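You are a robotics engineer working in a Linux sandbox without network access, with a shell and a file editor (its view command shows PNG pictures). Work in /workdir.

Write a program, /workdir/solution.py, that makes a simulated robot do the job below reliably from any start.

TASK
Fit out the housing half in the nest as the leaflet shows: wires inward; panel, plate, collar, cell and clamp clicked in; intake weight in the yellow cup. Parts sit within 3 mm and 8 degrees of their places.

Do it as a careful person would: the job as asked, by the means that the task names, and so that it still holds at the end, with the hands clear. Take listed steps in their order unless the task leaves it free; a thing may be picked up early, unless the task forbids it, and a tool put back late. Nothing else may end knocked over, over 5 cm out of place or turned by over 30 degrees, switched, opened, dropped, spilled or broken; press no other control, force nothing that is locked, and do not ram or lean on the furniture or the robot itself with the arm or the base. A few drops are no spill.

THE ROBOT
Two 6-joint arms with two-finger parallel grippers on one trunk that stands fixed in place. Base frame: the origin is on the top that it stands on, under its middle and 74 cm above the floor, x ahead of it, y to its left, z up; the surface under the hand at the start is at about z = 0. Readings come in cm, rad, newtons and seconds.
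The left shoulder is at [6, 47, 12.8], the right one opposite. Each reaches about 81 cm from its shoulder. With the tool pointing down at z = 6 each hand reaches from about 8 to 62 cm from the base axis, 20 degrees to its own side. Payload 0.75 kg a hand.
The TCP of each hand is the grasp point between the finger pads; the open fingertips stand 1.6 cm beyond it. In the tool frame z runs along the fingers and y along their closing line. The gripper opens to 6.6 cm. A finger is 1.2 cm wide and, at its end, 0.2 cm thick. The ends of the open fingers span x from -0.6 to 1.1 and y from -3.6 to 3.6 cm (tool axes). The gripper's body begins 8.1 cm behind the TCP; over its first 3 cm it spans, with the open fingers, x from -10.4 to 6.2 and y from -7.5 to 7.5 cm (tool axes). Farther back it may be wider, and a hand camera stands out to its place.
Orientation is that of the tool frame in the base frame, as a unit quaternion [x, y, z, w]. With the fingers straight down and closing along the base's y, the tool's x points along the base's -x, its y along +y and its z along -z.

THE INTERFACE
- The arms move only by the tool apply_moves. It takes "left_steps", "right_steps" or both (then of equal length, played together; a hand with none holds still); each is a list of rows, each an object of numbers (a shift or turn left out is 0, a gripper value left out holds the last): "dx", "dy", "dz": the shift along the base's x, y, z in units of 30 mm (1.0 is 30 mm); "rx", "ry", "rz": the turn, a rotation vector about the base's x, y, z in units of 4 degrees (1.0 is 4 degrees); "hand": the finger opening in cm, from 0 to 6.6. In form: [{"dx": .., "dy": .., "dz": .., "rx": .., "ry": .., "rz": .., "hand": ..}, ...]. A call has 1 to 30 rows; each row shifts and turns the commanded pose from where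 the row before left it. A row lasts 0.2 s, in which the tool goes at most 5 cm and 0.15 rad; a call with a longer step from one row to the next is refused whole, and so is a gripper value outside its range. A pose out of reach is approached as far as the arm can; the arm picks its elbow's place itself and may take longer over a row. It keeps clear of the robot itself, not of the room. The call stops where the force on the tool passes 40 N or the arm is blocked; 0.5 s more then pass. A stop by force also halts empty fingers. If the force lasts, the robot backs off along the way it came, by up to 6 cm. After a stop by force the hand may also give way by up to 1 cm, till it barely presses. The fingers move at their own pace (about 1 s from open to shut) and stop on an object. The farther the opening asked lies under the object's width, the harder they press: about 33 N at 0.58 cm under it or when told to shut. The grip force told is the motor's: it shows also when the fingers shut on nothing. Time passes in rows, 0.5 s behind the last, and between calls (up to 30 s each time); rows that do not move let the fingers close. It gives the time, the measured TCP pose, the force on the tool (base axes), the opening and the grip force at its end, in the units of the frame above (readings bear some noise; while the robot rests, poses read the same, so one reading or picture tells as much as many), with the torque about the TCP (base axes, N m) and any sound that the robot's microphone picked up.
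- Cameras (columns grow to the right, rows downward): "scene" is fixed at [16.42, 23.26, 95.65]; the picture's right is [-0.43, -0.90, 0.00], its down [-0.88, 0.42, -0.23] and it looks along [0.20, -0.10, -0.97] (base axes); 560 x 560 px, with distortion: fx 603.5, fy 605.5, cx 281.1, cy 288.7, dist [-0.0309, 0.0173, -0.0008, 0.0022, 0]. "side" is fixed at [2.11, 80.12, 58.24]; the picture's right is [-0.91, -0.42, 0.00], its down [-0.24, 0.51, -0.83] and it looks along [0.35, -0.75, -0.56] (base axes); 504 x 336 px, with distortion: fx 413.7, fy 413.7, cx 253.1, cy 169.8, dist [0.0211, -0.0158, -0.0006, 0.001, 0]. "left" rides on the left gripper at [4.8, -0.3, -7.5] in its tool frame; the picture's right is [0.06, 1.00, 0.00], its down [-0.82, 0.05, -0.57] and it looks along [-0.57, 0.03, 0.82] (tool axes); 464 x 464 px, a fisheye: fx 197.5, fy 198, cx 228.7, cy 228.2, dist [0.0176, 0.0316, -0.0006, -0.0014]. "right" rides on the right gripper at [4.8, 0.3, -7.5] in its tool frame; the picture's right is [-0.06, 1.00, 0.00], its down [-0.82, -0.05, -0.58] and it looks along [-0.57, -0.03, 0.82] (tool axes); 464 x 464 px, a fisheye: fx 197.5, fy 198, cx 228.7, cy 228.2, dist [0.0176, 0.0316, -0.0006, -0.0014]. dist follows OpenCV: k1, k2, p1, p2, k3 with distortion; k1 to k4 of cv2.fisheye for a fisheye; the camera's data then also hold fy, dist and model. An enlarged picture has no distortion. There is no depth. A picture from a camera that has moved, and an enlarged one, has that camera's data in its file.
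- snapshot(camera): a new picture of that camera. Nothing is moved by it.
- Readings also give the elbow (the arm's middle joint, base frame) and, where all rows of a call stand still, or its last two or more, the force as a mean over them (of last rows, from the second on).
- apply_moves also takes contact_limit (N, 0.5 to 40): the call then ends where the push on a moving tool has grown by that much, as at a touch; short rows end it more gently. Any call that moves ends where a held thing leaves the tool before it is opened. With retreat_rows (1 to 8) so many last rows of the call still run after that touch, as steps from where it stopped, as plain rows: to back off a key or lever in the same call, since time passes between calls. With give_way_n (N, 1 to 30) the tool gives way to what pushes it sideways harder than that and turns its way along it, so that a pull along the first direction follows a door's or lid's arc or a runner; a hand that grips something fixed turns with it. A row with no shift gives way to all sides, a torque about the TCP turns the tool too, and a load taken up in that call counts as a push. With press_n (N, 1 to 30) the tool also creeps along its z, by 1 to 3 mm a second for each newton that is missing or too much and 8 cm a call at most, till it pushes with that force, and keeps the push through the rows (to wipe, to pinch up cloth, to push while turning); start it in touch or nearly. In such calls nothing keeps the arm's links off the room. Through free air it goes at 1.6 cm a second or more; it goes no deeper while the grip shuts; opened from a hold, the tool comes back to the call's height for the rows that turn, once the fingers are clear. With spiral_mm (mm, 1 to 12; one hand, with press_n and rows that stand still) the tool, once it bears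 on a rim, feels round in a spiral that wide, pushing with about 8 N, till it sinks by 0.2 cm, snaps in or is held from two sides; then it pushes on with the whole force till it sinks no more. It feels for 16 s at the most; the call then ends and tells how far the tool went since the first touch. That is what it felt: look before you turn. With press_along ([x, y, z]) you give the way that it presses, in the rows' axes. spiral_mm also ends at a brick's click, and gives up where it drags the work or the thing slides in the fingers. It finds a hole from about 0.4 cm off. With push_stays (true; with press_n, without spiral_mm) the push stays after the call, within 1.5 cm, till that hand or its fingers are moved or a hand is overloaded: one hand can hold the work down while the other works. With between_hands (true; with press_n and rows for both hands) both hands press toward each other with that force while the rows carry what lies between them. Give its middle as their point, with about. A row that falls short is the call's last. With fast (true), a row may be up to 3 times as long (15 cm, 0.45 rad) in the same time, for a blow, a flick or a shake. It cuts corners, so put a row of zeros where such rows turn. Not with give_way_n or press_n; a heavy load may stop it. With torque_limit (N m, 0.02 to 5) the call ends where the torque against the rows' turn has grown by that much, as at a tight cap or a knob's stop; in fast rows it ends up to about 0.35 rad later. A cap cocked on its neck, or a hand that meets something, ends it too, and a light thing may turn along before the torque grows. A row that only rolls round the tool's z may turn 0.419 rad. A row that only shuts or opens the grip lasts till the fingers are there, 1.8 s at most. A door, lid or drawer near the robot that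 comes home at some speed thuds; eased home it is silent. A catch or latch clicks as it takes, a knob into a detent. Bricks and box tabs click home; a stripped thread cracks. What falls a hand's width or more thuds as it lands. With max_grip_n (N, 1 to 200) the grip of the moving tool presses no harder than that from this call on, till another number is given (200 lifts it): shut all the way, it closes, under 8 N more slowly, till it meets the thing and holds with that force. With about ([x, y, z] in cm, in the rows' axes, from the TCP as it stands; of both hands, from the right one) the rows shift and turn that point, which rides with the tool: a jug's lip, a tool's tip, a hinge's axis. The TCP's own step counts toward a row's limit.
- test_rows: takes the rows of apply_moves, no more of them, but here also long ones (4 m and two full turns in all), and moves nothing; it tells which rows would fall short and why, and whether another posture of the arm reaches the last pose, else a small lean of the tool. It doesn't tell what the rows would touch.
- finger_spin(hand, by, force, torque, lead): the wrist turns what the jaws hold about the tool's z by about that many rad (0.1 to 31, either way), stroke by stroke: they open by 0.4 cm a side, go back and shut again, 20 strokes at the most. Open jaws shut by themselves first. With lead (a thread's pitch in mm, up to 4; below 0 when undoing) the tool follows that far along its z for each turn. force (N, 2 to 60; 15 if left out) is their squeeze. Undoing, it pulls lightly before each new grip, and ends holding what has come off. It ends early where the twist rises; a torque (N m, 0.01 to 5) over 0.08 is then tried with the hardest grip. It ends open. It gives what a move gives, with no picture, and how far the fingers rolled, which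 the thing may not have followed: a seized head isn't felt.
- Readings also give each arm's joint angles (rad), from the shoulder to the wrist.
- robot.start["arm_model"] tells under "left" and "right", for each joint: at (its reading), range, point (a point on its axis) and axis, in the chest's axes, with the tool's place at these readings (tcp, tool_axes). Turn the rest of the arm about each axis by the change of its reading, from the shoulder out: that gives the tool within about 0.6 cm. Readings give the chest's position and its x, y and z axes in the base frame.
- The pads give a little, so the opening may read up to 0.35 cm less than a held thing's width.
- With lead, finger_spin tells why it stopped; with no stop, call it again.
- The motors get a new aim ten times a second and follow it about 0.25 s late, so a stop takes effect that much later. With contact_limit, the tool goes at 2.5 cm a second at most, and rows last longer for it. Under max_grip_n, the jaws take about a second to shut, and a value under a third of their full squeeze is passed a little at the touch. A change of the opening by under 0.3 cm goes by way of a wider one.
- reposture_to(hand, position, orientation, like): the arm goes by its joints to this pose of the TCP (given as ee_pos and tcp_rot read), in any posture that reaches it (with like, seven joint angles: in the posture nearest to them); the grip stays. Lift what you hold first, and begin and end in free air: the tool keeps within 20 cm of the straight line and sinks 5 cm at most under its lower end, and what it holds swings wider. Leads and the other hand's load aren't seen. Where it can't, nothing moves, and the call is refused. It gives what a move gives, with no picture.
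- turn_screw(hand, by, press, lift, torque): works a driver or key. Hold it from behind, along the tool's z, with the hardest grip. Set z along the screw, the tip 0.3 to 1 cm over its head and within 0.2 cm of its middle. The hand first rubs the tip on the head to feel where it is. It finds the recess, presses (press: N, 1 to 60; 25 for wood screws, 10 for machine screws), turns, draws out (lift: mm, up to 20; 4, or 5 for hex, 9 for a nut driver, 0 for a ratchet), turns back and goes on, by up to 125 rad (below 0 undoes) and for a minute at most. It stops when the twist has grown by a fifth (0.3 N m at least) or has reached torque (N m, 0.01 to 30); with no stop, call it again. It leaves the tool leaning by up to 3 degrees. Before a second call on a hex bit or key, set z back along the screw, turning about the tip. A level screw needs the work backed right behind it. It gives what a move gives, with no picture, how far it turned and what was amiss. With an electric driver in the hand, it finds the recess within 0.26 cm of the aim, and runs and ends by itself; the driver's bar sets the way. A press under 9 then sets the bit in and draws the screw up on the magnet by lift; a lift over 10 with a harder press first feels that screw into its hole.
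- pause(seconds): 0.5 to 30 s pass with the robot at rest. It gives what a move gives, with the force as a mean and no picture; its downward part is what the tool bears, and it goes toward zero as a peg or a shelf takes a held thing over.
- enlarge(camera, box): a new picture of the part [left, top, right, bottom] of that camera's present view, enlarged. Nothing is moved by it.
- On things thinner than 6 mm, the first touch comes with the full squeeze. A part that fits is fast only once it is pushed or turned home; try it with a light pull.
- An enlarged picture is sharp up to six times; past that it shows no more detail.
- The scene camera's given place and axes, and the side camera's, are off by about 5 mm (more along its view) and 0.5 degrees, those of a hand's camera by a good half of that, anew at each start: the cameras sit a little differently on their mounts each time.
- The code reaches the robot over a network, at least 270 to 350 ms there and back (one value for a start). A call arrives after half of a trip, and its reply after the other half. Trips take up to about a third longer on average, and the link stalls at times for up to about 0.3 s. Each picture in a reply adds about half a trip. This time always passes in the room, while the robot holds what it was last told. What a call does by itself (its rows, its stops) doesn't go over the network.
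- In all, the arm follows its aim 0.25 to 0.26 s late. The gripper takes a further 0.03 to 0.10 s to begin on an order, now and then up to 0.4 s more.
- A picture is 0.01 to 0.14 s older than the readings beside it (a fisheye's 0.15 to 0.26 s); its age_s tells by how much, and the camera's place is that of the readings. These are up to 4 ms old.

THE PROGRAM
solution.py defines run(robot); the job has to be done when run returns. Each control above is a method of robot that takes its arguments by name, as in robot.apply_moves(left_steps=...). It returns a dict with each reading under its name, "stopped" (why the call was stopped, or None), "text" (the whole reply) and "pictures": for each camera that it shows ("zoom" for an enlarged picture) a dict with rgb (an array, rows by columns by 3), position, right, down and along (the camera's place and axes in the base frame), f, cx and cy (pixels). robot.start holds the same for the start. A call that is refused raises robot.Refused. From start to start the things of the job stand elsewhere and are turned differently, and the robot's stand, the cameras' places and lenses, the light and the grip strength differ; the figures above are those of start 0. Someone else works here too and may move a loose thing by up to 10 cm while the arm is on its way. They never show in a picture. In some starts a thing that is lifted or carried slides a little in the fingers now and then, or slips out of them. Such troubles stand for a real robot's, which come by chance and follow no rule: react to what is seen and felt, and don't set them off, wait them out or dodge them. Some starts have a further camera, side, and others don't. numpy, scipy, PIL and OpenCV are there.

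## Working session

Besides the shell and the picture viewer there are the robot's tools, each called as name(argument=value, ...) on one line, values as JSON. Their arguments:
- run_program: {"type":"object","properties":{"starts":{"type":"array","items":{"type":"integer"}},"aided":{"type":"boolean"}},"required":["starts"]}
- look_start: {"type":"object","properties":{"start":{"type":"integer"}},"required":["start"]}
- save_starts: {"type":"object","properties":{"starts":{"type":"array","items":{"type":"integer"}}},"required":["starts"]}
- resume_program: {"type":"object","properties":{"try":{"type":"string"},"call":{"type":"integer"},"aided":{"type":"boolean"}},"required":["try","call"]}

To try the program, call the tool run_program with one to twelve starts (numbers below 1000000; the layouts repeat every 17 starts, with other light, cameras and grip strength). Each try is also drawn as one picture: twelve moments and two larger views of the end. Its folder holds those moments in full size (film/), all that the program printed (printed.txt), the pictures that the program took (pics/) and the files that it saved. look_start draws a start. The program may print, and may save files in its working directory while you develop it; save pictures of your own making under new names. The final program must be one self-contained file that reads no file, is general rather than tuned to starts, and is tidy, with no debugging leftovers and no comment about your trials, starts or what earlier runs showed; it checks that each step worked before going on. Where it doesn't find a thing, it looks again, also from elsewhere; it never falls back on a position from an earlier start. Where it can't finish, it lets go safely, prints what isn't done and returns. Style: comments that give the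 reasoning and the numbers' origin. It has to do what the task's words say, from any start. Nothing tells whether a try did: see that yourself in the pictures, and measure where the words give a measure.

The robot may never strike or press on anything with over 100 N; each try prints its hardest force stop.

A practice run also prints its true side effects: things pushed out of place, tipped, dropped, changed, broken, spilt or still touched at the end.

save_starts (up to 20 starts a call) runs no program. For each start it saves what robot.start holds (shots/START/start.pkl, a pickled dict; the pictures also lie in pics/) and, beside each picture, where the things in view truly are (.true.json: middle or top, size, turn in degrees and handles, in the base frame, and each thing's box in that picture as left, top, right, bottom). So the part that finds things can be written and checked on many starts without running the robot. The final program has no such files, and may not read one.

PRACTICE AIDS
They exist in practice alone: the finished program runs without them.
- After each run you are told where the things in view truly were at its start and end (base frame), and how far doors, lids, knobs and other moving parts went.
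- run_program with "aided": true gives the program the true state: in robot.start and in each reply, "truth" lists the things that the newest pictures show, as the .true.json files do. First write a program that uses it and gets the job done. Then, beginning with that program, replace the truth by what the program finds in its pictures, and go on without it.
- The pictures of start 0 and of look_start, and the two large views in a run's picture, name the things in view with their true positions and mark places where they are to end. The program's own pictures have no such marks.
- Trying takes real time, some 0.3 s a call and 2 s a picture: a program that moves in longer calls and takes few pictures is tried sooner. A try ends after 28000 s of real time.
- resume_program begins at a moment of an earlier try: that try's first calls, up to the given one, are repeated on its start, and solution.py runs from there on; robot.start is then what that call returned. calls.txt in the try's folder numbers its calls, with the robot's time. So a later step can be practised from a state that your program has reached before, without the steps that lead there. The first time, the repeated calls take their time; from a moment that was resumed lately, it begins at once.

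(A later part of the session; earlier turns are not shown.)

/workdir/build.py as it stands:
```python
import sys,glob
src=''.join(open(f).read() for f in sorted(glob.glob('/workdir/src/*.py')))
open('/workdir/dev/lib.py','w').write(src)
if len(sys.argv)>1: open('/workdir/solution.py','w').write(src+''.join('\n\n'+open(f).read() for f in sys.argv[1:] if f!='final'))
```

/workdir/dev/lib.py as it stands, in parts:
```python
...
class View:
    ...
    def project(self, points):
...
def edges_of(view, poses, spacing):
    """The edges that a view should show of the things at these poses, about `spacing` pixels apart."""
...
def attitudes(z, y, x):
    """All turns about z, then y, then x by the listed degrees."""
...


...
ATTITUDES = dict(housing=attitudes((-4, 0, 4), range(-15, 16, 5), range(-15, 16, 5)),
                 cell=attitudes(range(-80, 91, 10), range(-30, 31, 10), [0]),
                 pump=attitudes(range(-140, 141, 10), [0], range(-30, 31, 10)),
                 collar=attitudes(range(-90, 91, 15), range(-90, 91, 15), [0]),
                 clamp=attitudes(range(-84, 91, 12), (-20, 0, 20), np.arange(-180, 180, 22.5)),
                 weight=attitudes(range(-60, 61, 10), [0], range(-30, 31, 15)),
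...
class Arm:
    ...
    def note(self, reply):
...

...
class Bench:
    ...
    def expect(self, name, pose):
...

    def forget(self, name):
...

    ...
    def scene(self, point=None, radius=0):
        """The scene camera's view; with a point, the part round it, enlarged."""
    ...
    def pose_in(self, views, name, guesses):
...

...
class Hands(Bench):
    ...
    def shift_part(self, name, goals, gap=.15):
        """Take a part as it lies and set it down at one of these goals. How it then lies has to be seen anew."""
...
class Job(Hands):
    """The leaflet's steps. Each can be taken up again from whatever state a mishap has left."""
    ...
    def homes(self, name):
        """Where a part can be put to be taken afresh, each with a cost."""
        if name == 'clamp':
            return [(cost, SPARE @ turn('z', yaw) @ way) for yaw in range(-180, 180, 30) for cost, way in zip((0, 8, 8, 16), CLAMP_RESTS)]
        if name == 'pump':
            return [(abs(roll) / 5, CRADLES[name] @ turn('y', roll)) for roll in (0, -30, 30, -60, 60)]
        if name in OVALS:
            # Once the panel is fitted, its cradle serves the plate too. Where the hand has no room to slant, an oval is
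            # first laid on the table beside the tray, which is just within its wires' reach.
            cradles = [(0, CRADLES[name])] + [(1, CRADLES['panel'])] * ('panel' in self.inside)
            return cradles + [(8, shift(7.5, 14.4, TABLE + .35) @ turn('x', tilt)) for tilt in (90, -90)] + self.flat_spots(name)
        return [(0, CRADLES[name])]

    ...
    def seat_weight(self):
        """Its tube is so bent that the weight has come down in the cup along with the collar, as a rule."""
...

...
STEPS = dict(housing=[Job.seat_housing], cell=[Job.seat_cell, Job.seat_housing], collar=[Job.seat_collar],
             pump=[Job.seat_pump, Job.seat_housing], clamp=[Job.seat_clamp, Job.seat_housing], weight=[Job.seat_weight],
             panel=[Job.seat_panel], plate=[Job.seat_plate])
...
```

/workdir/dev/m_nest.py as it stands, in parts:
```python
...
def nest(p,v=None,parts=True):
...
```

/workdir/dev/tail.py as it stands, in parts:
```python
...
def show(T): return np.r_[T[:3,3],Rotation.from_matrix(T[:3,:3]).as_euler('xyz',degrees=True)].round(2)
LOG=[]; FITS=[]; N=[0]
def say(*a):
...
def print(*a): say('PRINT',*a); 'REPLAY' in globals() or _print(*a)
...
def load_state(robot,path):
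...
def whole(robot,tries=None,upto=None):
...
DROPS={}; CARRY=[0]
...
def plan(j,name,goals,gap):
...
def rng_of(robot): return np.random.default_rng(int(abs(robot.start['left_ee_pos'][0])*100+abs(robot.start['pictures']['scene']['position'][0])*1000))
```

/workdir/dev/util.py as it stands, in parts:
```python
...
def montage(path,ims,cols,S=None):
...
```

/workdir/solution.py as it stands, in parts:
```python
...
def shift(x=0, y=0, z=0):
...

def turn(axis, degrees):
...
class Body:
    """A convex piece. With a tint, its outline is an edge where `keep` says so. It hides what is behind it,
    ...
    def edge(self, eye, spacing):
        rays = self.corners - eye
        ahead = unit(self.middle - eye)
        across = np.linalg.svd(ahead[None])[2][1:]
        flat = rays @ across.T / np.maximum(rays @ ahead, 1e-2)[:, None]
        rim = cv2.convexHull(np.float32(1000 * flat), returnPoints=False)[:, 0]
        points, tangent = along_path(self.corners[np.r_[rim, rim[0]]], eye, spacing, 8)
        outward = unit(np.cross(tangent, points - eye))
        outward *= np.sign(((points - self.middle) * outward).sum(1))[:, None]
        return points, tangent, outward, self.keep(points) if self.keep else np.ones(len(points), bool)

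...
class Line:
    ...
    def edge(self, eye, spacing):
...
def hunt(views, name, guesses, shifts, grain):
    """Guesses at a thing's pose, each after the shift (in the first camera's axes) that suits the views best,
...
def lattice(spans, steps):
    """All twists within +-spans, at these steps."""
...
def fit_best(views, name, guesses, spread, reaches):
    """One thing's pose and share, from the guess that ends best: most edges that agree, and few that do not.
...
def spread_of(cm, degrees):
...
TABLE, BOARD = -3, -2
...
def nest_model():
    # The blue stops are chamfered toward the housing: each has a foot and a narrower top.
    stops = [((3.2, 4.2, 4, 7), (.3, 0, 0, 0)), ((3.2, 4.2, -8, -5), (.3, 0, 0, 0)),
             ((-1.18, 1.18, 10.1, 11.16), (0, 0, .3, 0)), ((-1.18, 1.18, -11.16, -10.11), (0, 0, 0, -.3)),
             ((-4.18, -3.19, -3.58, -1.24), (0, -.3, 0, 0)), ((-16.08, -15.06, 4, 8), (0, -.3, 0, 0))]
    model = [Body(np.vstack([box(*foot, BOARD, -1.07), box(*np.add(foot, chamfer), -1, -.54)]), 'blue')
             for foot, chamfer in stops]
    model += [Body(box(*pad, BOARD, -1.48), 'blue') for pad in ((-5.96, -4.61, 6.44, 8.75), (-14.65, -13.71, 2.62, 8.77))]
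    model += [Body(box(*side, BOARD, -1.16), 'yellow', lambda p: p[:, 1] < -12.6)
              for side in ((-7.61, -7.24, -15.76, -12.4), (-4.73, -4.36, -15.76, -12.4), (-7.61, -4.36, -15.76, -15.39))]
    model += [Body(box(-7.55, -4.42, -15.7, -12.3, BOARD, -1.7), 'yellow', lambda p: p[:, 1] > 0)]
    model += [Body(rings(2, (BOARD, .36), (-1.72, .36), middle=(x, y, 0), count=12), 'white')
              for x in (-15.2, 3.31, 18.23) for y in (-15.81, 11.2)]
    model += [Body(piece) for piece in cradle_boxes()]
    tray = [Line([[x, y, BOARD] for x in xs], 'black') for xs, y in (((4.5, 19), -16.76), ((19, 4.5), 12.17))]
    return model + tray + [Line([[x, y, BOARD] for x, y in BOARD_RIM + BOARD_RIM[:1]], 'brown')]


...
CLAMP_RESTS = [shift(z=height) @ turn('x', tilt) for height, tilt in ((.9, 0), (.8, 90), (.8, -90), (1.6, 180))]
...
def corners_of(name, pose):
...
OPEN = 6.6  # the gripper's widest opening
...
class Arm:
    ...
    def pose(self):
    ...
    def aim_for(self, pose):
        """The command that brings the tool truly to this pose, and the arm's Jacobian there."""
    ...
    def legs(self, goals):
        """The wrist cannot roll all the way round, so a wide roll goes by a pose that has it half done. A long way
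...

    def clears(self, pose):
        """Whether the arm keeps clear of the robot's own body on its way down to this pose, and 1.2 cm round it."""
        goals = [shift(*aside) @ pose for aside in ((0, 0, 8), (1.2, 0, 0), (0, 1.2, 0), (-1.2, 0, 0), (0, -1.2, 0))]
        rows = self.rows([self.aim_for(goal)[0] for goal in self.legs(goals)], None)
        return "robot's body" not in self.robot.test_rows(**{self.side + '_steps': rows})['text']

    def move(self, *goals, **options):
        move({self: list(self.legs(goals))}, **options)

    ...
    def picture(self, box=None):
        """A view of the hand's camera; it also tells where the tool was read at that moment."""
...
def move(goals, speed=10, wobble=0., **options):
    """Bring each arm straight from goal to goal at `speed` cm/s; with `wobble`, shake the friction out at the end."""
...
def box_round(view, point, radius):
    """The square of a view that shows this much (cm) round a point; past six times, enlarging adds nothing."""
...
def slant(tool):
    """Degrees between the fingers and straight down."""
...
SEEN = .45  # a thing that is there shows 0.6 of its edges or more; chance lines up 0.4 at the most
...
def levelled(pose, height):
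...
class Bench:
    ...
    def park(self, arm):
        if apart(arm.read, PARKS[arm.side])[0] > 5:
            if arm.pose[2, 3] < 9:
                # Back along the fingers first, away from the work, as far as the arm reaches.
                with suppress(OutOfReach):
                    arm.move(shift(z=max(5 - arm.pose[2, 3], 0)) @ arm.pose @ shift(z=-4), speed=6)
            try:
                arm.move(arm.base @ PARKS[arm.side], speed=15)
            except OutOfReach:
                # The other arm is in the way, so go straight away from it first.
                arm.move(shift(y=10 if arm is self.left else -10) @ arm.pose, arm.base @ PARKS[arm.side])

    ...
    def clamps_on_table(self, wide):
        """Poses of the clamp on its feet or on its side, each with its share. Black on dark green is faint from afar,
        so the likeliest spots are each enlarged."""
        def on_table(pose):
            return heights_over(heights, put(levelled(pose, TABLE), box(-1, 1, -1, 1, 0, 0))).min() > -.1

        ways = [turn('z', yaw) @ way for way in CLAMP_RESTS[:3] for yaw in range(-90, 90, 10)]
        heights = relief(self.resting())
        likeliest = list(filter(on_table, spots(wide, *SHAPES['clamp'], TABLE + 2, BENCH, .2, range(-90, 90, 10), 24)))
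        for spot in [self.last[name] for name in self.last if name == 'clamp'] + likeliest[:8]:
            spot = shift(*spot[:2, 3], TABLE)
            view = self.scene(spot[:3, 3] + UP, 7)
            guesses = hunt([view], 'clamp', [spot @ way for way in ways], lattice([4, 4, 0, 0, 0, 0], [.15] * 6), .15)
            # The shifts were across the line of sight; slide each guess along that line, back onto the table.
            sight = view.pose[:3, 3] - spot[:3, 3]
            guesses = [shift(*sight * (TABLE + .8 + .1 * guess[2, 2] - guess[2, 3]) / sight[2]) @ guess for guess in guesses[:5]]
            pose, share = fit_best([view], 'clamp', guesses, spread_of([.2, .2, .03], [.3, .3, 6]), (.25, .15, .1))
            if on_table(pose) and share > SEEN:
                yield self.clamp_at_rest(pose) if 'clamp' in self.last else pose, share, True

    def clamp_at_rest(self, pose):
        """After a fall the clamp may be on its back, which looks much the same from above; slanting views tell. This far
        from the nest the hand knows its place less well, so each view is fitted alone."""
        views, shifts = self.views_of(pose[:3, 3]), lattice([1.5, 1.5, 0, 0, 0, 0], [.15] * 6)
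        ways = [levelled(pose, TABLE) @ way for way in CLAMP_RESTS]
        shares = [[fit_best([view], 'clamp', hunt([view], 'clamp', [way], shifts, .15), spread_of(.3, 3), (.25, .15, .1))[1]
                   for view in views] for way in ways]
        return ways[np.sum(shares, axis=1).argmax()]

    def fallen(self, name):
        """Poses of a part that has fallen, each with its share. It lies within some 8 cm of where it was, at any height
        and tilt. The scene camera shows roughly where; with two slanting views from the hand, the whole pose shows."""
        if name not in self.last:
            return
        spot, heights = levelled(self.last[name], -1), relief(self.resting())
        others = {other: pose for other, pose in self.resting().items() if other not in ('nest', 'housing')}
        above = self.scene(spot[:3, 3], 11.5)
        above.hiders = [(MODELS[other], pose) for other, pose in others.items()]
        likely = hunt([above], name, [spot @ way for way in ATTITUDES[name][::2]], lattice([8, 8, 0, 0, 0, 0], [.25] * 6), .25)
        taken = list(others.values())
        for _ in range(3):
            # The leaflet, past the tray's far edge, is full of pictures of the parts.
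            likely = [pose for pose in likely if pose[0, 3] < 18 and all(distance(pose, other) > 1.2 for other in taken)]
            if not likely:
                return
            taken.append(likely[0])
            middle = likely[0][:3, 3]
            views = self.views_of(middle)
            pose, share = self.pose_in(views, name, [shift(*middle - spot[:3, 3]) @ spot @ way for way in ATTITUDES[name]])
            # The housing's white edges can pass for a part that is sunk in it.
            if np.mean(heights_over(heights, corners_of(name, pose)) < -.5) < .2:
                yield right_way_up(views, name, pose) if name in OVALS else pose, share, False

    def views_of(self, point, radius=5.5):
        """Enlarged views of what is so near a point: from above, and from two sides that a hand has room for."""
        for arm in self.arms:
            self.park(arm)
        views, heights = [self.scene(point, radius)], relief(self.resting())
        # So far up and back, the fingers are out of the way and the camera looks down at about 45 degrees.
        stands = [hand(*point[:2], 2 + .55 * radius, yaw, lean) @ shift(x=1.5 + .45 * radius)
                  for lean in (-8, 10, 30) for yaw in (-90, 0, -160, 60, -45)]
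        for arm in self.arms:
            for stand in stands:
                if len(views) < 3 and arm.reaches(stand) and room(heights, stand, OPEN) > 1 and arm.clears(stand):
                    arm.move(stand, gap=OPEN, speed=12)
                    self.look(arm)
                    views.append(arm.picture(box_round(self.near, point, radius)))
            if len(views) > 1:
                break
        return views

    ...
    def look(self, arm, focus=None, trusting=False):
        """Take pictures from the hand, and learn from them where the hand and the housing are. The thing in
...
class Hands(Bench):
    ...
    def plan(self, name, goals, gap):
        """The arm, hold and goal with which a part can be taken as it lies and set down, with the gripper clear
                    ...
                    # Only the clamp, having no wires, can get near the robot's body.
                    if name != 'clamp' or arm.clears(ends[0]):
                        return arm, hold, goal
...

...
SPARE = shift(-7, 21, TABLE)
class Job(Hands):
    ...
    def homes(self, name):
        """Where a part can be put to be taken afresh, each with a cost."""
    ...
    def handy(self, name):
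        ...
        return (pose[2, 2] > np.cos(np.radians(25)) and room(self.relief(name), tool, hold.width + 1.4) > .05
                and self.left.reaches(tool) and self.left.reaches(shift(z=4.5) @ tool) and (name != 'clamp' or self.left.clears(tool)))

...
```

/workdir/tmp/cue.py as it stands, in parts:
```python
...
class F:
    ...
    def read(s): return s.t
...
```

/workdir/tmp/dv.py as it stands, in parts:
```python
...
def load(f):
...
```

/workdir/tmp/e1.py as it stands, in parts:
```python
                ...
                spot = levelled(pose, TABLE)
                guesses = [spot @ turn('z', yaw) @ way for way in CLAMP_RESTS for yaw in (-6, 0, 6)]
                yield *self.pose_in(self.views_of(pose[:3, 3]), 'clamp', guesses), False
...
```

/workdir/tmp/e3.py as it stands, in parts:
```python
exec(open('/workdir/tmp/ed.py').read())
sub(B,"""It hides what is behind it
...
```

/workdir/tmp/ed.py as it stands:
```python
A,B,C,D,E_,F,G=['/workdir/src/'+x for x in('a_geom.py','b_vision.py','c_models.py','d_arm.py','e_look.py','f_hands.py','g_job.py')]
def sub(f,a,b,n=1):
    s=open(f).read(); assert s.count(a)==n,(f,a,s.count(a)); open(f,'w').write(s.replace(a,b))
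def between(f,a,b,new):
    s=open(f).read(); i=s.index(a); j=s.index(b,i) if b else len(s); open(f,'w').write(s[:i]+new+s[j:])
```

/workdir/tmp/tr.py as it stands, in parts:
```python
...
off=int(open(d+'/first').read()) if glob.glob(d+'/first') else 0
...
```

```bash
cd /workdir; for s in 121 126; do echo == $s; grep -E "PRINT|plan |fingers left 0" runs/039_start$s/log.txt | awk '$1>130' | sed 's/  */ /g; s/\[ /[/g; s/ \]/]/g; s/PRINT //; s/\([0-9]\.[0-9]\)[0-9]\([] ]\)/\1\2/g' | cut -c1-110 | head -34; python3 tmp/tr.py 039_start$s clamp 130 700 | cut -c1-900; done
```

```text
== 121
150 fingers left 0 -> 3.5 tip [-7.0 20.9 -1.5 0.0 25.0 -90.0]
154 DROP clamp from [-3.1 10.1 5.8] to [-4. 14.7 -2.2] 64 t90
154 seat_clamp induced
155 fingers left 0 -> 0.0 tip [-3.0 10.1 6.3 0.1 25.0 -89.7]
216 plan clamp [-3.8 14.1 -2.2 90. 0. 39.0]
217 plan left 3.6 tip [-0. 0.3 0.8] slant 0 0 goal [-7. 21. -2. 90. 0. 30.]
220 seat_clamp the clamp is not where it should be
234 plan clamp [-4.2 14.9 -2.2 90. 0. 38.4]
235 plan left 3.6 tip [-0. -0.3 0.3] slant 10 10 goal [-7. 21. -2. 90. 0. 30.]
244 fingers left 0 -> 3.5 tip [-4.1 14.9 -2.5 0.1 10.1 128.8]
305 plan clamp [-7.0 20.9 -2.2 90. 0. 30.4]
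306 plan left 3.6 tip [-0. -0.3 0.2] slant 0 0 goal [-7. 21. -2. 90. 0. 30.]
318 fingers left 0 -> 3.5 tip [-6.9 20.7 -2.4 -0.0 -0.0 120.1]
339 plan clamp [-7.0 21.2 -2.2 90. 0. 31.0]
340 plan left 3.6 tip [-0. -0.3 0.2] slant 0 0 goal [-7. 21. -2. 90. 0. 30.]
352 fingers left 0 -> 3.5 tip [-7.0 20.9 -2.4 0.0 0.0 121.0]
408 plan clamp [-7. 21.1 -2.2 90. 0. 30.3]
409 plan left 3.6 tip [-0. -0.3 0.2] slant 0 0 goal [-7. 21. -2. 90. 0. 30.]
421 fingers left 0 -> 3.5 tip [-6.9 20.8 -2.4 -0.0 0.1 120.3]
428 seat_clamp the clamp will not lie so that it can be taken
442 plan clamp [-7.0 21.1 -2.2 90. 0. 30.4]
443 plan left 3.6 tip [-0. -0.3 0.2] slant 0 0 goal [-7. 21. -2. 90. 0. 30.]
452 fingers left 0 -> 3.5 tip [-7.1 20.9 -2.5 0.1 -0.0 120.8]
507 plan clamp [-6.8 20.9 -2.2 90. 0. 30.4]
508 plan left 3.6 tip [-0. -0.3 0.2] slant 0 0 goal [-7. 21. -2. 90. 0. 30.]
517 fingers left 0 -> 3.5 tip [-6.8 20.7 -2.5 0.1 -0.1 119.6]
537 plan clamp [-7.0 21.1 -2.2 90. 0. 30.8]
538 plan left 3.6 tip [-0. -0.3 0.2] slant 0 0 goal [-7. 21. -2. 90. 0. 30.]
547 fingers left 0 -> 3.5 tip [-7.1 20.9 -2.4 0.0 0.0 121.0]
567 plan clamp [-6.9 21.0 -2.2 90. 0. 29.9]
568 plan left 3.6 tip [-0. -0.3 0.2] slant 0 0 goal [-7. 21. -2. 90. 0. 30.]
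577 fingers left 0 -> 3.5 tip [-6.9 20.8 -2.4 0.0 0.0 119.6]
584 seat_clamp the clamp will not lie so that it can be taken
647 plan clamp [-7.0 21.1 -2.2 90. 0. 30.2]
clamp 130:[-7.1 20.9 -1.7] 0 t0 151:[-7.3 21.0 6.0] 0 t1 152:[-3.2 10.2 6.2] 0 t0 153:[-4.0 14.7 -2.2] 64 t90 244:[-3.9 14.7 -2.2] -42 t90 245:[-4.1 14.8 3.6] 26 t91 246:[-6.6 20.5 0.3] -75 t90 248:[-6.6 20.5 0.3] -76 t90 249:[-6.9 20.7 -0.7] -42 t90 251:[-6.9 20.7 -0.7] -44 t90 252:[-6.8 20.7 -2.1] -41 t90 253:[-6.8 20.7 -2.2] 30 t90 318:[-6.9 20.7 -2.2] 103 t90 319:[-7.2 20.9 -1.3] 73 t91 320:[-6.8 20.8 -0.9] 114 t90 322:[-6.8 20.8 -0.9] 117 t90 323:[-6.9 20.9 -2.0] 156 t90 324:[-6.8 20.8 -2.0] 191 t90 325:[-6.8 20.8 -2.2] 31 t90 352:[-6.8 20.8 -2.2] 115 t90 353:[-7.0 21.0 -1.2] 70 t90 354:[-6.7 20.6 -0.9] 70 t90 357:[-6.7 20.8 -2.0] 217 t89 358:[-6.7 20.7 -2.0] 234 t89 359:[-6.7 20.7 -2.2] 30 t90 421:[-6.8 20.7 -2.2] 113 t90 422:[-7.1 21.0 -1.2] 58 t91 423:[-6.9 20.8 -0.9] 74 t90 425:[-6.9 20.8 -0.9] 75 t90 426:[-6.8 20.7 -1.9] 198 t89 427:[-6.8 20.7 -2.2] 30 t90 452:[-6.9 20.7 -2.2] 
== 126
1065 plan left 1.6 tip [1.5 0. 0.4] slant 5 5 goal [-20. 27. -2. 0. 0. -28.]
1074 fingers left 0 -> 1.5 tip [-14.7 20.6 -1.6 0.0 5.0 -27.9]
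1084 MOVED [-20. 27. -2. -0. -0. -28.]
1089 seat_clamp the clamp is not where it should be
1104 seat_clamp a pose is out of reach
1127 plan clamp [-20.4 26.8 -2.1 0. 0. -28.6]
1141 plan left 1.6 tip [1.4 0. 0.4] slant 10 10 goal [-7. 21. -2. 0. 0. -30.]
1150 fingers left 0 -> 1.5 tip [-19.0 26.2 -1.7 0.1 10.1 -28.1]
1187 fingers left 0 -> 3.5 tip [-6.9 21.1 -1.5 -0.1 24.8 -119.8]
1191 DROP clamp from [-4.6 14.6 5.9] to [-1.8 21. -2.2] -24 t90
1191 seat_clamp induced
1192 fingers left 0 -> 0.0 tip [-4.5 14.7 6.4 -0.1 24.7 -110.0]
1207 plan clamp [-1.6 21.2 -2.2 90. 0. -23.5]
1208 plan left 3.6 tip [0. 0. 0.1] slant 45 45 goal [-7. 21. -2. 0. 0. -30.]
1217 fingers left 0 -> 3.5 tip [-1.6 21.2 -2.0 -0.2 -45.1 66.9]
1259 fingers left 0 -> 3.5 tip [-6.6 21.5 -1.6 -0.0 25.0 -121.6]
1263 DROP clamp from [-0.8 4.6 5.8] to [-6.1 3.9 0.1] 13 t134
1263 seat_clamp induced
1264 fingers left 0 -> 0.0 tip [-0.8 4.7 6.3 0.1 25.0 -95.4]
1312 fingers left 0 -> 0.1 tip [-5.9 4.1 0.1 -6.2 26.3 -78.0]
1312 seat_clamp the fingers missed the clamp
1313 fingers left 0 -> 0.1 tip [-5.9 4.1 0.1 -6.2 26.3 -78.0]
1351 plan clamp [-7.1 3.4 -1.0 0.7 -12.9 13.6]
1352 plan left 3.6 tip [0. -0.3 0.6] slant 23 20 goal [-7. 21. -2. 0. 0. 0.]
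1361 seat_clamp stopped in row 4 (left hand): the force on the tool passed its limit at 40 N (the readings are
1399 plan clamp [-7.3 3.4 -0.4 178.7 2.6 13.5]
1400 plan left 3.6 tip [-0. 0.3 0.5] slant 7 5 goal [-7. 21. -1. 180. 0. 0.]
1404 seat_clamp the clamp is not where it should be
1441 plan clamp [-7.3 3.4 -0.4 179.2 4.5 13.4]
1442 plan left 3.6 tip [-0. -0.3 0.3] slant 12 10 goal [-7. 21. -1. 180. 0. 0.]
1454 seat_clamp the left hand has met something
1491 plan clamp [-7.2 3.4 -1.1 0.9 -9.2 12.2]
1492 plan left 3.6 tip [0. 0.4 0.7] slant 21 20 goal [-7. 21. -2. 0. 0. 0.]
1501 fingers left 0 -> 3.6 tip [-7.5 3.9 -0.3 -9.7 18.5 98.6]
clamp 130:[-16.2 21.3 -1.7] -28 t0
```

```bash
cd /workdir; grep -E "PRINT|plan |fingers left 0|TEXT.*out of reach" runs/039_start124/log.txt | awk '$1>100' | sed 's/  */ /g; s/\[ /[/g; s/ \]/]/g; s/PRINT //; s/\([0-9]\.[0-9]\)[0-9]\([] ]\)/\1\2/g; s/TEXT None left hand out of reach, approached as far as the arm can://' | cut -c1-130 | head -36; echo; n=$(grep DROP runs/039_start127/log.txt | tail -1 | awk '{print $1}'); awk -v n=$n '$1>=n && $1<n+45' runs/039_start127/log.txt | grep -E "PRINT|v3|v1 clamp" | sed 's/  */ /g; s/\[ /[/g; s/ \]/]/g' | cut -c1-100 | awk '{k=$1; if(k!=l||/PRINT/||c<2){print; c++}; if(k!=l)c=0; l=k}' | head -40
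```

```text
219 plan left 3.6 tip [0. -0.2 0.1] slant 20 20 goal [-27. 24. -2. 0. 0. 25.]
229 fingers left 0 -> 3.5 tip [-19.7 16.8 -1.9 0.1 20.1 -65.6]
240 MOVED [-27. 24. -2. -0. 0. 25.]
244 seat_clamp the clamp is not where it should be
260  row 5 (row 5: the arm would meet the robot's body; short by 0.3 cm and 0.105 rad)
261 seat_clamp a pose is out of reach
278  row 5 (row 5: the arm would meet the robot's body; short by 0.2 cm and 0.0 rad)
279 seat_clamp a pose is out of reach
296  row 6 (row 6: the arm would meet the robot's body; short by 0.3 cm and 0.105 rad)
297 seat_clamp a pose is out of reach
314  row 6 (row 6: the arm would meet the robot's body; short by 0.3 cm and 0.105 rad)
315 seat_clamp a pose is out of reach
335 plan clamp [-26.8 24.2 -2.1 0. 0. 24.8]
393 plan left 3.6 tip [0. -0.1 0.1] slant 25 25 goal [-7. 21. -2. 0. 0. 30.]
394  row 5 (row 5: the arm would meet the robot's body; short by 0.5 cm and 0.087 rad)
395 seat_clamp a pose is out of reach
407 fingers left 0 -> 3.5 tip [-26.8 24.3 -1.5 -0.0 25.0 -64.9]
411 DROP clamp from [-26. 23.6 6.] to [-26. 23.7 -1.7] 24 t0
411 seat_clamp induced
412 fingers left 0 -> 0.0 tip [-25.9 23.7 6.5 -0.0 25.3 -66.0]
428  row 6 (row 6: the arm would meet the robot's body; short by 0.2 cm and 0.105 rad)
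429 seat_clamp a pose is out of reach
444  row 6 (row 6: the arm would meet the robot's body; short by 0.3 cm and 0.105 rad)
445 seat_clamp a pose is out of reach
447 Not done: clamp

204 PRINT DROP clamp from [-6.6 20. 5.9] to [-5.8 14.6 -1.7] -84 t180
204 PRINT seat_clamp induced
210 fit 273 v1 clamp 0.28/32 [-7.34 15.69 -2.1 0. -0.01 -10.18]
210 fit 274 v1 clamp 0.20/23 [-7.21 16.16 -2.1 -0. -0. -18.75]
210 fit 275 v1 clamp 0.16/18 [-6.17 15.89 -2.1 -0. -0. 79.43]
211 fit 278 v1 clamp 0.50/58 [-6.43 14.5 -2.1 -0. 0.01 -83.77]
211 fit 279 v1 clamp 0.50/59 [-6.44 14.51 -2.1 0. 0. -85.19]
211 fit 280 v1 clamp 0.37/42 [-6.49 14.61 -2.1 -0. -0.01 86.15]
220 fit 285 v1 clamp 0.52/60 [-6.33 14.58 -2.49 0.2 0.88 -84.27]
220 fit 286 v1 clamp 0.58/70 [-5.76 14.44 -2.1 -0.38 0.27 -84.08]
220 fit 287 v1 clamp 0.25/36 [-6.14 14.69 -3.24 0.04 0.75 -81.6]
221 fit 297 v1 clamp 0.28/30 [17.36 29.71 -2.1 0. 0. -89.54]
221 fit 298 v1 clamp 0.22/28 [17.05 29.61 -2.2 -90. -0. -89.55]
221 fit 299 v1 clamp 0.27/28 [16.45 28.56 -2.1 -0. -0. 0.34]
233 fit 305 v3 clamp 0.08/30 [-11.75 17.03 -0.53 2.82 -0.26 -86.29]
233 fit 306 v3 clamp 0.03/10 [-12.13 17.16 -0.85 -0.53 -21.29 -94.77]
233 fit 307 v3 clamp 0.09/33 [-11.95 17.23 -0.82 3.39 -21.61 -88.03]
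244 fit 325 v3 clamp 0.30/111 [-6.84 12.98 -3.72 -1.09 0.4 -0.42]
244 fit 326 v3 clamp 0.31/108 [-6.93 12.97 -3.9 -1.21 19.23 -0.68]
244 fit 327 v3 clamp 0.35/126 [-7.8 13.03 -1.55 178.47 -0.73 -0.17]
```

```bash
cd /workdir; cat > tmp/e4.py <<'E'
exec(open('/workdir/tmp/ed.py').read())
sub(B,"self.keep(points) if self.keep","self.keep(points, eye) if self.keep")
s=open(C).read().replace("lambda p: ","lambda p, _: "); open(C,'w').write(s)
sub(C,"""Shadow blurs the edge of its feet.\"\"\"""","""While it stands on its feet,
    shadow blurs their edge.\"\"\"""")
sub(C,"""    return [Body([(x, y, z) for x, z in section for y in (-.8, .8)], 'black', lambda p, _: p[:, 2] > -.85) for section in sections]""",
"""    return [Body([(x, y, z) for x, z in section for y in (-.8, .8)], 'black', lambda p, eye: (p[:, 2] > -.85) | (eye[2] < 0))
            for section in sections]""")
sub(E_,"for way in CLAMP_RESTS[:3] for yaw","for way in CLAMP_RESTS for yaw")
sub(E_,"Poses of the clamp on its feet or on its side, each with its share.","Poses of the clamp on the table, each with its share.")
sub(E_,"""            guesses = [shift(*sight * (TABLE + .8 + .1 * guess[2, 2] - guess[2, 3]) / sight[2]) @ guess for guess in guesses[:5]]
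""","""            guesses = [shift(*sight * (TABLE - corners_of('clamp', guess)[:, 2].min()) / sight[2]) @ guess for guess in guesses[:6]]
""")
between(E_,"            if on_table(pose) and share > SEEN:","    def fallen(",'''            if on_table(pose) and share > SEEN:
                yield (pose, share, True) if pose[2, 2] > .9 and 'clamp' not in self.last else self.clamp_at_rest(pose)

    def clamp_at_rest(self, pose):
        """From above, the clamp looks much the same on its feet and on its back; slanting views tell. This far from
        the nest the hand knows its place less well, so each view is fitted alone."""
        views, shifts = self.views_of(pose[:3, 3]), lattice([1.5, 1.5, 0, 0, 0, 0], [.15] * 6)
        for arm in self.arms:
            self.park(arm)
        ways = [levelled(pose, TABLE) @ way for way in CLAMP_RESTS]
        fits = [[fit_best([view], 'clamp', hunt([view], 'clamp', [way], shifts, .15), spread_of(.3, 3), (.25, .15, .1))
                 for view in views] for way in ways]
        shares = [np.mean([share for _, share in found]) for found in fits]
        best = np.argmax(shares)
        return levelled(fits[best][0][0], TABLE) @ CLAMP_RESTS[best], shares[best], True

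''')
sub(E_,"""                    arm.move(stand, gap=OPEN, speed=12)
                    self.look(arm)
                    views.append(arm.picture(box_round(self.near, point, radius)))
""","""                    with suppress(OutOfReach):
                        arm.move(stand, gap=OPEN, speed=12)
                        self.look(arm)
                        views.append(arm.picture(box_round(self.near, point, radius)))
""")
between(D,"    def clears(","    def move(self, *goals",'''    def clears(self, pose, down=0):
        """Whether the arm keeps clear of the robot's own body on its way to this pose, the last `down` cm of it from
        above, and 1.2 cm round it."""
        goals = [shift(*aside) @ pose for aside in ((0, 0, down), (1.2, 0, 0), (0, 1.2, 0), (-1.2, 0, 0), (0, -1.2, 0))]
        rows = self.rows([self.aim_for(goal)[0] for goal in self.legs(goals)], None)
        return "robot's body" not in self.robot.test_rows(**{self.side + '_steps': rows})['text']

''')
sub(F,"arm.clears(ends[0])","arm.clears(ends[0], 7)")
sub(G,"self.left.clears(tool)","self.left.clears(tool, 8)")
E
python3 tmp/e4.py; python3 build.py dev/tail.py tmp/main.py; cat > tmp/off.py <<'E'
import sys,pickle,glob,cv2; sys.path.insert(0,'/workdir')
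g={'__name__':'sol','REPLAY':1}; exec(compile(open('/workdir/solution.py').read(),'sol','exec'),g); globals().update({k:v for k,v in g.items() if k[0]!='_'})
def offline(run,step):
    run=glob.glob('/workdir/runs/'+run)[0]; C=pickle.load(open(run+'/calls.pkl','rb'))
    class R:
        start=C[0][2]
        def test_rows(s,**k): return dict(text='')
    for f in sorted(glob.glob(run+'/state_*.pkl')):
        try: k=pickle.load(open(f,'rb'))[0]
        except Exception as e: print(e); continue
        if k==step: j=load_state(R(),f)[0]; j.missed=Counter(); return j
E
cat > tmp/t2.py <<'E'
exec(open('/workdir/tmp/off.py').read())
j=offline('039_start122','begin'); j.poses['housing']=np.eye(4); j.inside={'cell','pump','collar'}
for k,way in enumerate(CLAMP_RESTS[1:],1):
    out=[]
    for yaw in range(-180,180,30):
        j.poses['clamp']=SPARE@turn('z',yaw)@way
        try:
            arm,hold,goal=j.plan('clamp',[h for h in j.homes('clamp') if h[0]<(8 if k<3 else 16)],.15); out.append(f"{yaw}:{arm.side[0]}{round(slant(j.poses['clamp']@hold.grip))}>{show(goal)[[3,5]].round().astype(int)}")
        except Trouble: out.append(f'{yaw}:-')
    print(k,*out,flush=True)
E
timeout 550 python3 tmp/t2.py
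```

```text
Traceback (most recent call last):
  File "/workdir/tmp/t2.py", line 10, in <module>
    print(k,*out,flush=True)
    ~~~~~^^^^^^^^^^^^^^^^^^^
TypeError: print() got an unexpected keyword argument 'flush'
```

```bash
cd /workdir; sed -i "s/if k\[0\]!='_'/if k[0]!='_' and k!='print'/" tmp/off.py; timeout 570 python3 tmp/t2.py
```

```text
1 -180:l40>[   0 -180] -150:l40>[   0 -150] -120:l40>[   0 -150] -90:l40>[  0 -90] -60:l45>[  0 -60] -30:l45>[  0 -30] 0:l45>[0 0] 30:l45>[ 0 30] 60:- 90:l40>[ 0 90] 120:l40>[  0 120] 150:l40>[  0 150]
2 -180:l45>[   0 -180] -150:l45>[   0 -150] -120:- -90:l40>[  0 -90] -60:l40>[  0 -60] -30:l40>[  0 -30] 0:l40>[0 0] 30:l40>[ 0 30] 60:l40>[ 0 30] 90:l40>[ 0 90] 120:l45>[  0 120] 150:l45>[  0 150]
3 -180:l40>[ 90 180] -150:l40>[ 90 180] -120:l50>[ 90 -90] -90:l50>[ 90 -90] -60:l50>[-90 -90] -30:l40>[-90   0] 0:l40>[-90   0] 30:l40>[-90   0] 60:l50>[-90  90] 90:l50>[90 90] 120:l50>[90 90] 150:l40>[ 90 180]
```

```bash
cd /workdir; cat > tmp/e5.py <<'E'
exec(open('/workdir/tmp/ed.py').read())
sub(G,"""            return [(cost, SPARE @ turn('z', yaw) @ way) for yaw in range(-180, 180, 30) for cost, way in zip((0, 8, 8, 16), CLAMP_RESTS)]
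""","""            # It is stood up a quarter turn at a time. On its side, its back is to face away from the nest.
            feet, _, side, back = CLAMP_RESTS
            return [(cost, SPARE @ turn('z', yaw) @ way @ turn('z', end))
                    for cost, way in ((0, feet), (8, side), (16, back)) for yaw in (-40, 0, 40) for end in (0, 180)]
""")
E
python3 tmp/e5.py; python3 build.py dev/tail.py tmp/main.py; sed -i 's/range(-180,180,30)/(-43,-37,0,37,43)/; s/enumerate(CLAMP_RESTS\[1:\],1)/enumerate(CLAMP_RESTS[2:],2)/' tmp/t2.py; timeout 570 python3 tmp/t2.py
cat > tmp/t3.py <<'E'
# offline re-fit of the clamp in the handle's hole from logged pictures
exec(open('/workdir/tmp/off.py').read())
import re
def pictures(run):
    run=glob.glob('/workdir/runs/'+run)[0]; C=pickle.load(open(run+'/calls.pkl','rb'))
    files=sorted((f for f in glob.glob(run+'/pics/*.png') if '/000_' not in f),key=lambda f:int(f.split('/')[-1].split('_')[0]))
    pc=[i for i,c in enumerate(C) if i and not isinstance(c[2],str) and c[2]['pictures']]; return C,dict(zip(pc,files))
E
grep -n "v3 clamp" runs/039_start126/log.txt | awk '{print $2}' | uniq | head; ls runs/039_start126/ | head -20
```

```text
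2 -43:l40>[  0 -40] -37:l40>[  0 -40] 0:l40>[0 0] 37:l40>[0 0] 43:l40>[0 0]
3 -43:l40>[-90   0] -37:l40>[-90   0] 0:l40>[-90   0] 37:l40>[-90   0] 43:l40>[-90   0]
fit
calls.pkl
calls.txt
film
film.png
log.txt
pics
plan_1127.pkl
plan_1207.pkl
plan_1351.pkl
plan_1399.pkl
plan_1441.pkl
plan_1491.pkl
plan_45.pkl
printed.txt
solution.py
state_22.pkl
```

```bash
cd /workdir; cat >> tmp/off.py <<'E'
def jump(run,last,step='begin',inside=()):
    """the job and the views (scene, hand, hand) that views_of took, ending at call `last`"""
    j=offline(run,step); d=glob.glob('/workdir/runs/'+run)[0]; C=pickle.load(open(d+'/calls.pkl','rb'))
    files=sorted((f for f in glob.glob(d+'/pics/*.png') if '/000_' not in f),key=lambda f:int(f.split('/')[-1].split('_')[0]))
    W=dict(zip([i for i,c in enumerate(C) if i and not isinstance(c[2],str) and c[2]['pictures']],files)); Q=[]
    def nxt(**k):
        i=Q.pop(0); r=dict(C[i][2]); r['pictures']={k:dict(p,rgb=cv2.imread(W[i])[:,:,::-1].copy()) for k,p in r['pictures'].items()}; return r
    j.robot.snapshot=j.robot.enlarge=nxt; j.expect('housing',np.eye(4)); j.inside=set(inside); j.forget('clamp')
    for n in inside: j.forget(n)
    pcs=[i for i in W if i<=last][-5:]; Q.append(pcs[0]); views=[j.scene(np.zeros(3),5)]; arm=j.left; doubt=arm.doubt.copy()
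    for a,b in(pcs[1:3],pcs[3:]):
        arm.note(C[max(i for i in range(a) if C[i][0]=='apply_moves')][2]); arm.doubt=doubt.copy(); arm.doubt[6:,6:]+=spread_of(.5,1.5)
        Q.extend([a,b]); j.look(arm); views.append(arm.picture([0]))
    return j,views
def overlay(views,things,out='/workdir/tmp/m.png'):
    sys.path.insert(0,'/workdir/dev'); from util import montage
    ims=[]
    for v,t in zip(views,things):
        im=cv2.resize(v.rgb,None,fx=2,fy=2,interpolation=cv2.INTER_CUBIC); e=edges_of(v,t,4)
        for u in (v.project(e.points)+.5)*2-.5: cv2.circle(im,(int(round(u[0]*16)),int(round(u[1]*16))),20,(255,0,255),-1,cv2.LINE_AA,4)
        ims.append(im[::-1,::-1].copy())
    montage(out,ims,3,460)
E
grep "v3 clamp" runs/039_start126/log.txt | awk '{print $1}' | uniq | tr '\n' ' '
cat > tmp/t3.py <<'E'
exec(open('/workdir/tmp/off.py').read())
V=[];T=[]
for run,last,at,yaw in (('038_start119',184,(-11,4,-1),-8),('038_start119',223,(-11,4,-1),-8),('039_start126',int(sys.argv[1]),(-6.1,3.9,-1),13),('039_start126',1351,(-7.2,3.4,-1),13),('039_start126',1399,(-7.2,3.4,-1),13)):
    j,views=jump(run,last); spot=shift(*at)@turn('z',yaw)
    p,s=j.pose_in(views,'clamp',[spot@w for w in ATTITUDES['clamp']]); print(run,last,show(p),round(s,2),flush=True)
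    if last in(223,1351,int(sys.argv[1])): V+=views; T+=[dict(clamp=p)]*3
overlay(V,T)
E
python3 tmp/tr.py 039_start126 clamp 1260 1460
```

```text
1279 1290 1301 1329 1340 1351 1377 1388 1399 1419 1430 1441 1469 1480 1491 1539 1550 1561 clamp 1260:[-6.6 21.5 5.9] -32 t1 1261:[-0.7 4.6 6.2] -6 t0 1262:[-6.1 3.9 0.1] 13 t134 1312:[-7.5 3.3 -0.7] 14 t179 1313:[-7.5 3.3 -0.7] 15 t179 1314:[-7.5 3.4 -0.7] 14 t180 1315:[-7.5 3.4 -0.7] 13 t180 1455:[-7.5 3.5 -0.7] 12 t180
```

```bash
cd /workdir; timeout 570 python3 tmp/t3.py 1279
```

```text
038_start119 184 [-10.9    4.02  -0.49 179.47  -1.94  -8.18] 0.6
038_start119 223 [-10.69   4.    -1.23  -0.06  -7.23  -8.21] 0.57
039_start126 1279 [  -6.01    3.83    0.13 -179.85   21.3    13.36] 0.65
039_start126 1351 [-6.74  3.27 -0.22 26.58 23.22 18.95] 0.78
039_start126 1399 [ -7.2    3.42  -1.     0.84 -12.09  13.75] 0.63
```

View /workdir/tmp/m.png

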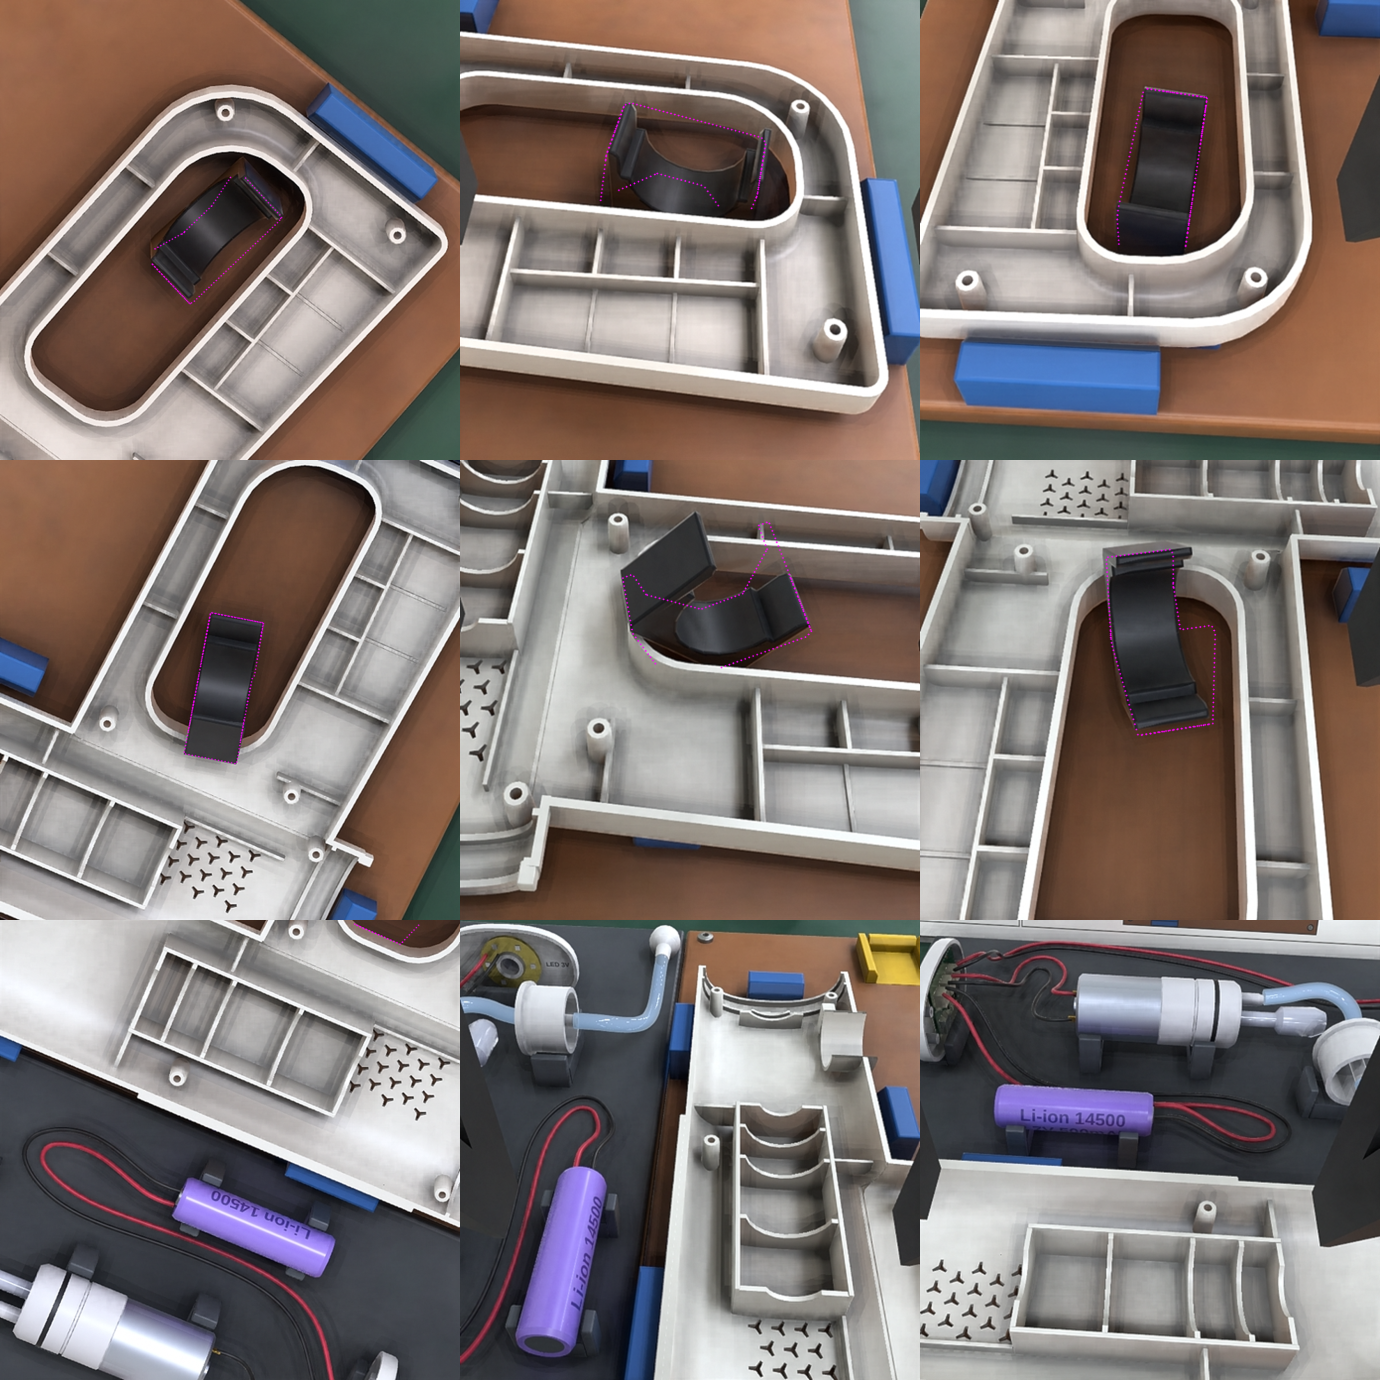

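```bash
cd /workdir; python3 - <<'E'
exec(open('/workdir/tmp/ed.py').read())
sub(C,"clamp=attitudes(range(-84, 91, 12), (-20, 0, 20), np.arange(-180, 180, 22.5)),","clamp=attitudes(range(-90, 90, 15), range(-44, 45, 22), np.arange(-180, 180, 22.5)),")
sub('/workdir/dev/tail.py',"            N[0]+=1\n","            N[0]+=1\n            if N[0]==BUDGET[0]: raise RuntimeError('budget')\n")
sub('/workdir/dev/tail.py',"LOG=[]; FITS=[]; N=[0]","LOG=[]; FITS=[]; N=[0]; BUDGET=[620]")
E
cat > tmp/main.py <<'E'
def main(robot):
    r=rng_of(robot); import os; k=int(os.getcwd().split('start')[-1])%12
    kind=['weight','weight','weight','weight','cell','cell','cell','pump','pump','collar','panel','plate'][k]; print('KIND',kind)
    def misplace(j):
        if j.again: return
        j.seat_weight(); x=[-3.5,-2.6,-8.5,-3.5][k]
        j.shift_part('weight',[(0,shift(x,-13.9,-1.27)@turn('z',20 if x>-6 else -20))],.1); j.forget('weight'); j.park(j.right); print('MISPLACED',x)
    if kind=='weight': STEPS['weight']=[misplace,Job.seat_weight]
    else: DROPS[kind]=[r.uniform(1.5,dict(cell=19,pump=16,collar=16,panel=28,plate=14)[kind])]
    whole(robot)
E
python3 build.py dev/tail.py tmp/main.py; python3 -c "import solution"
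```

```text
(no output)
```

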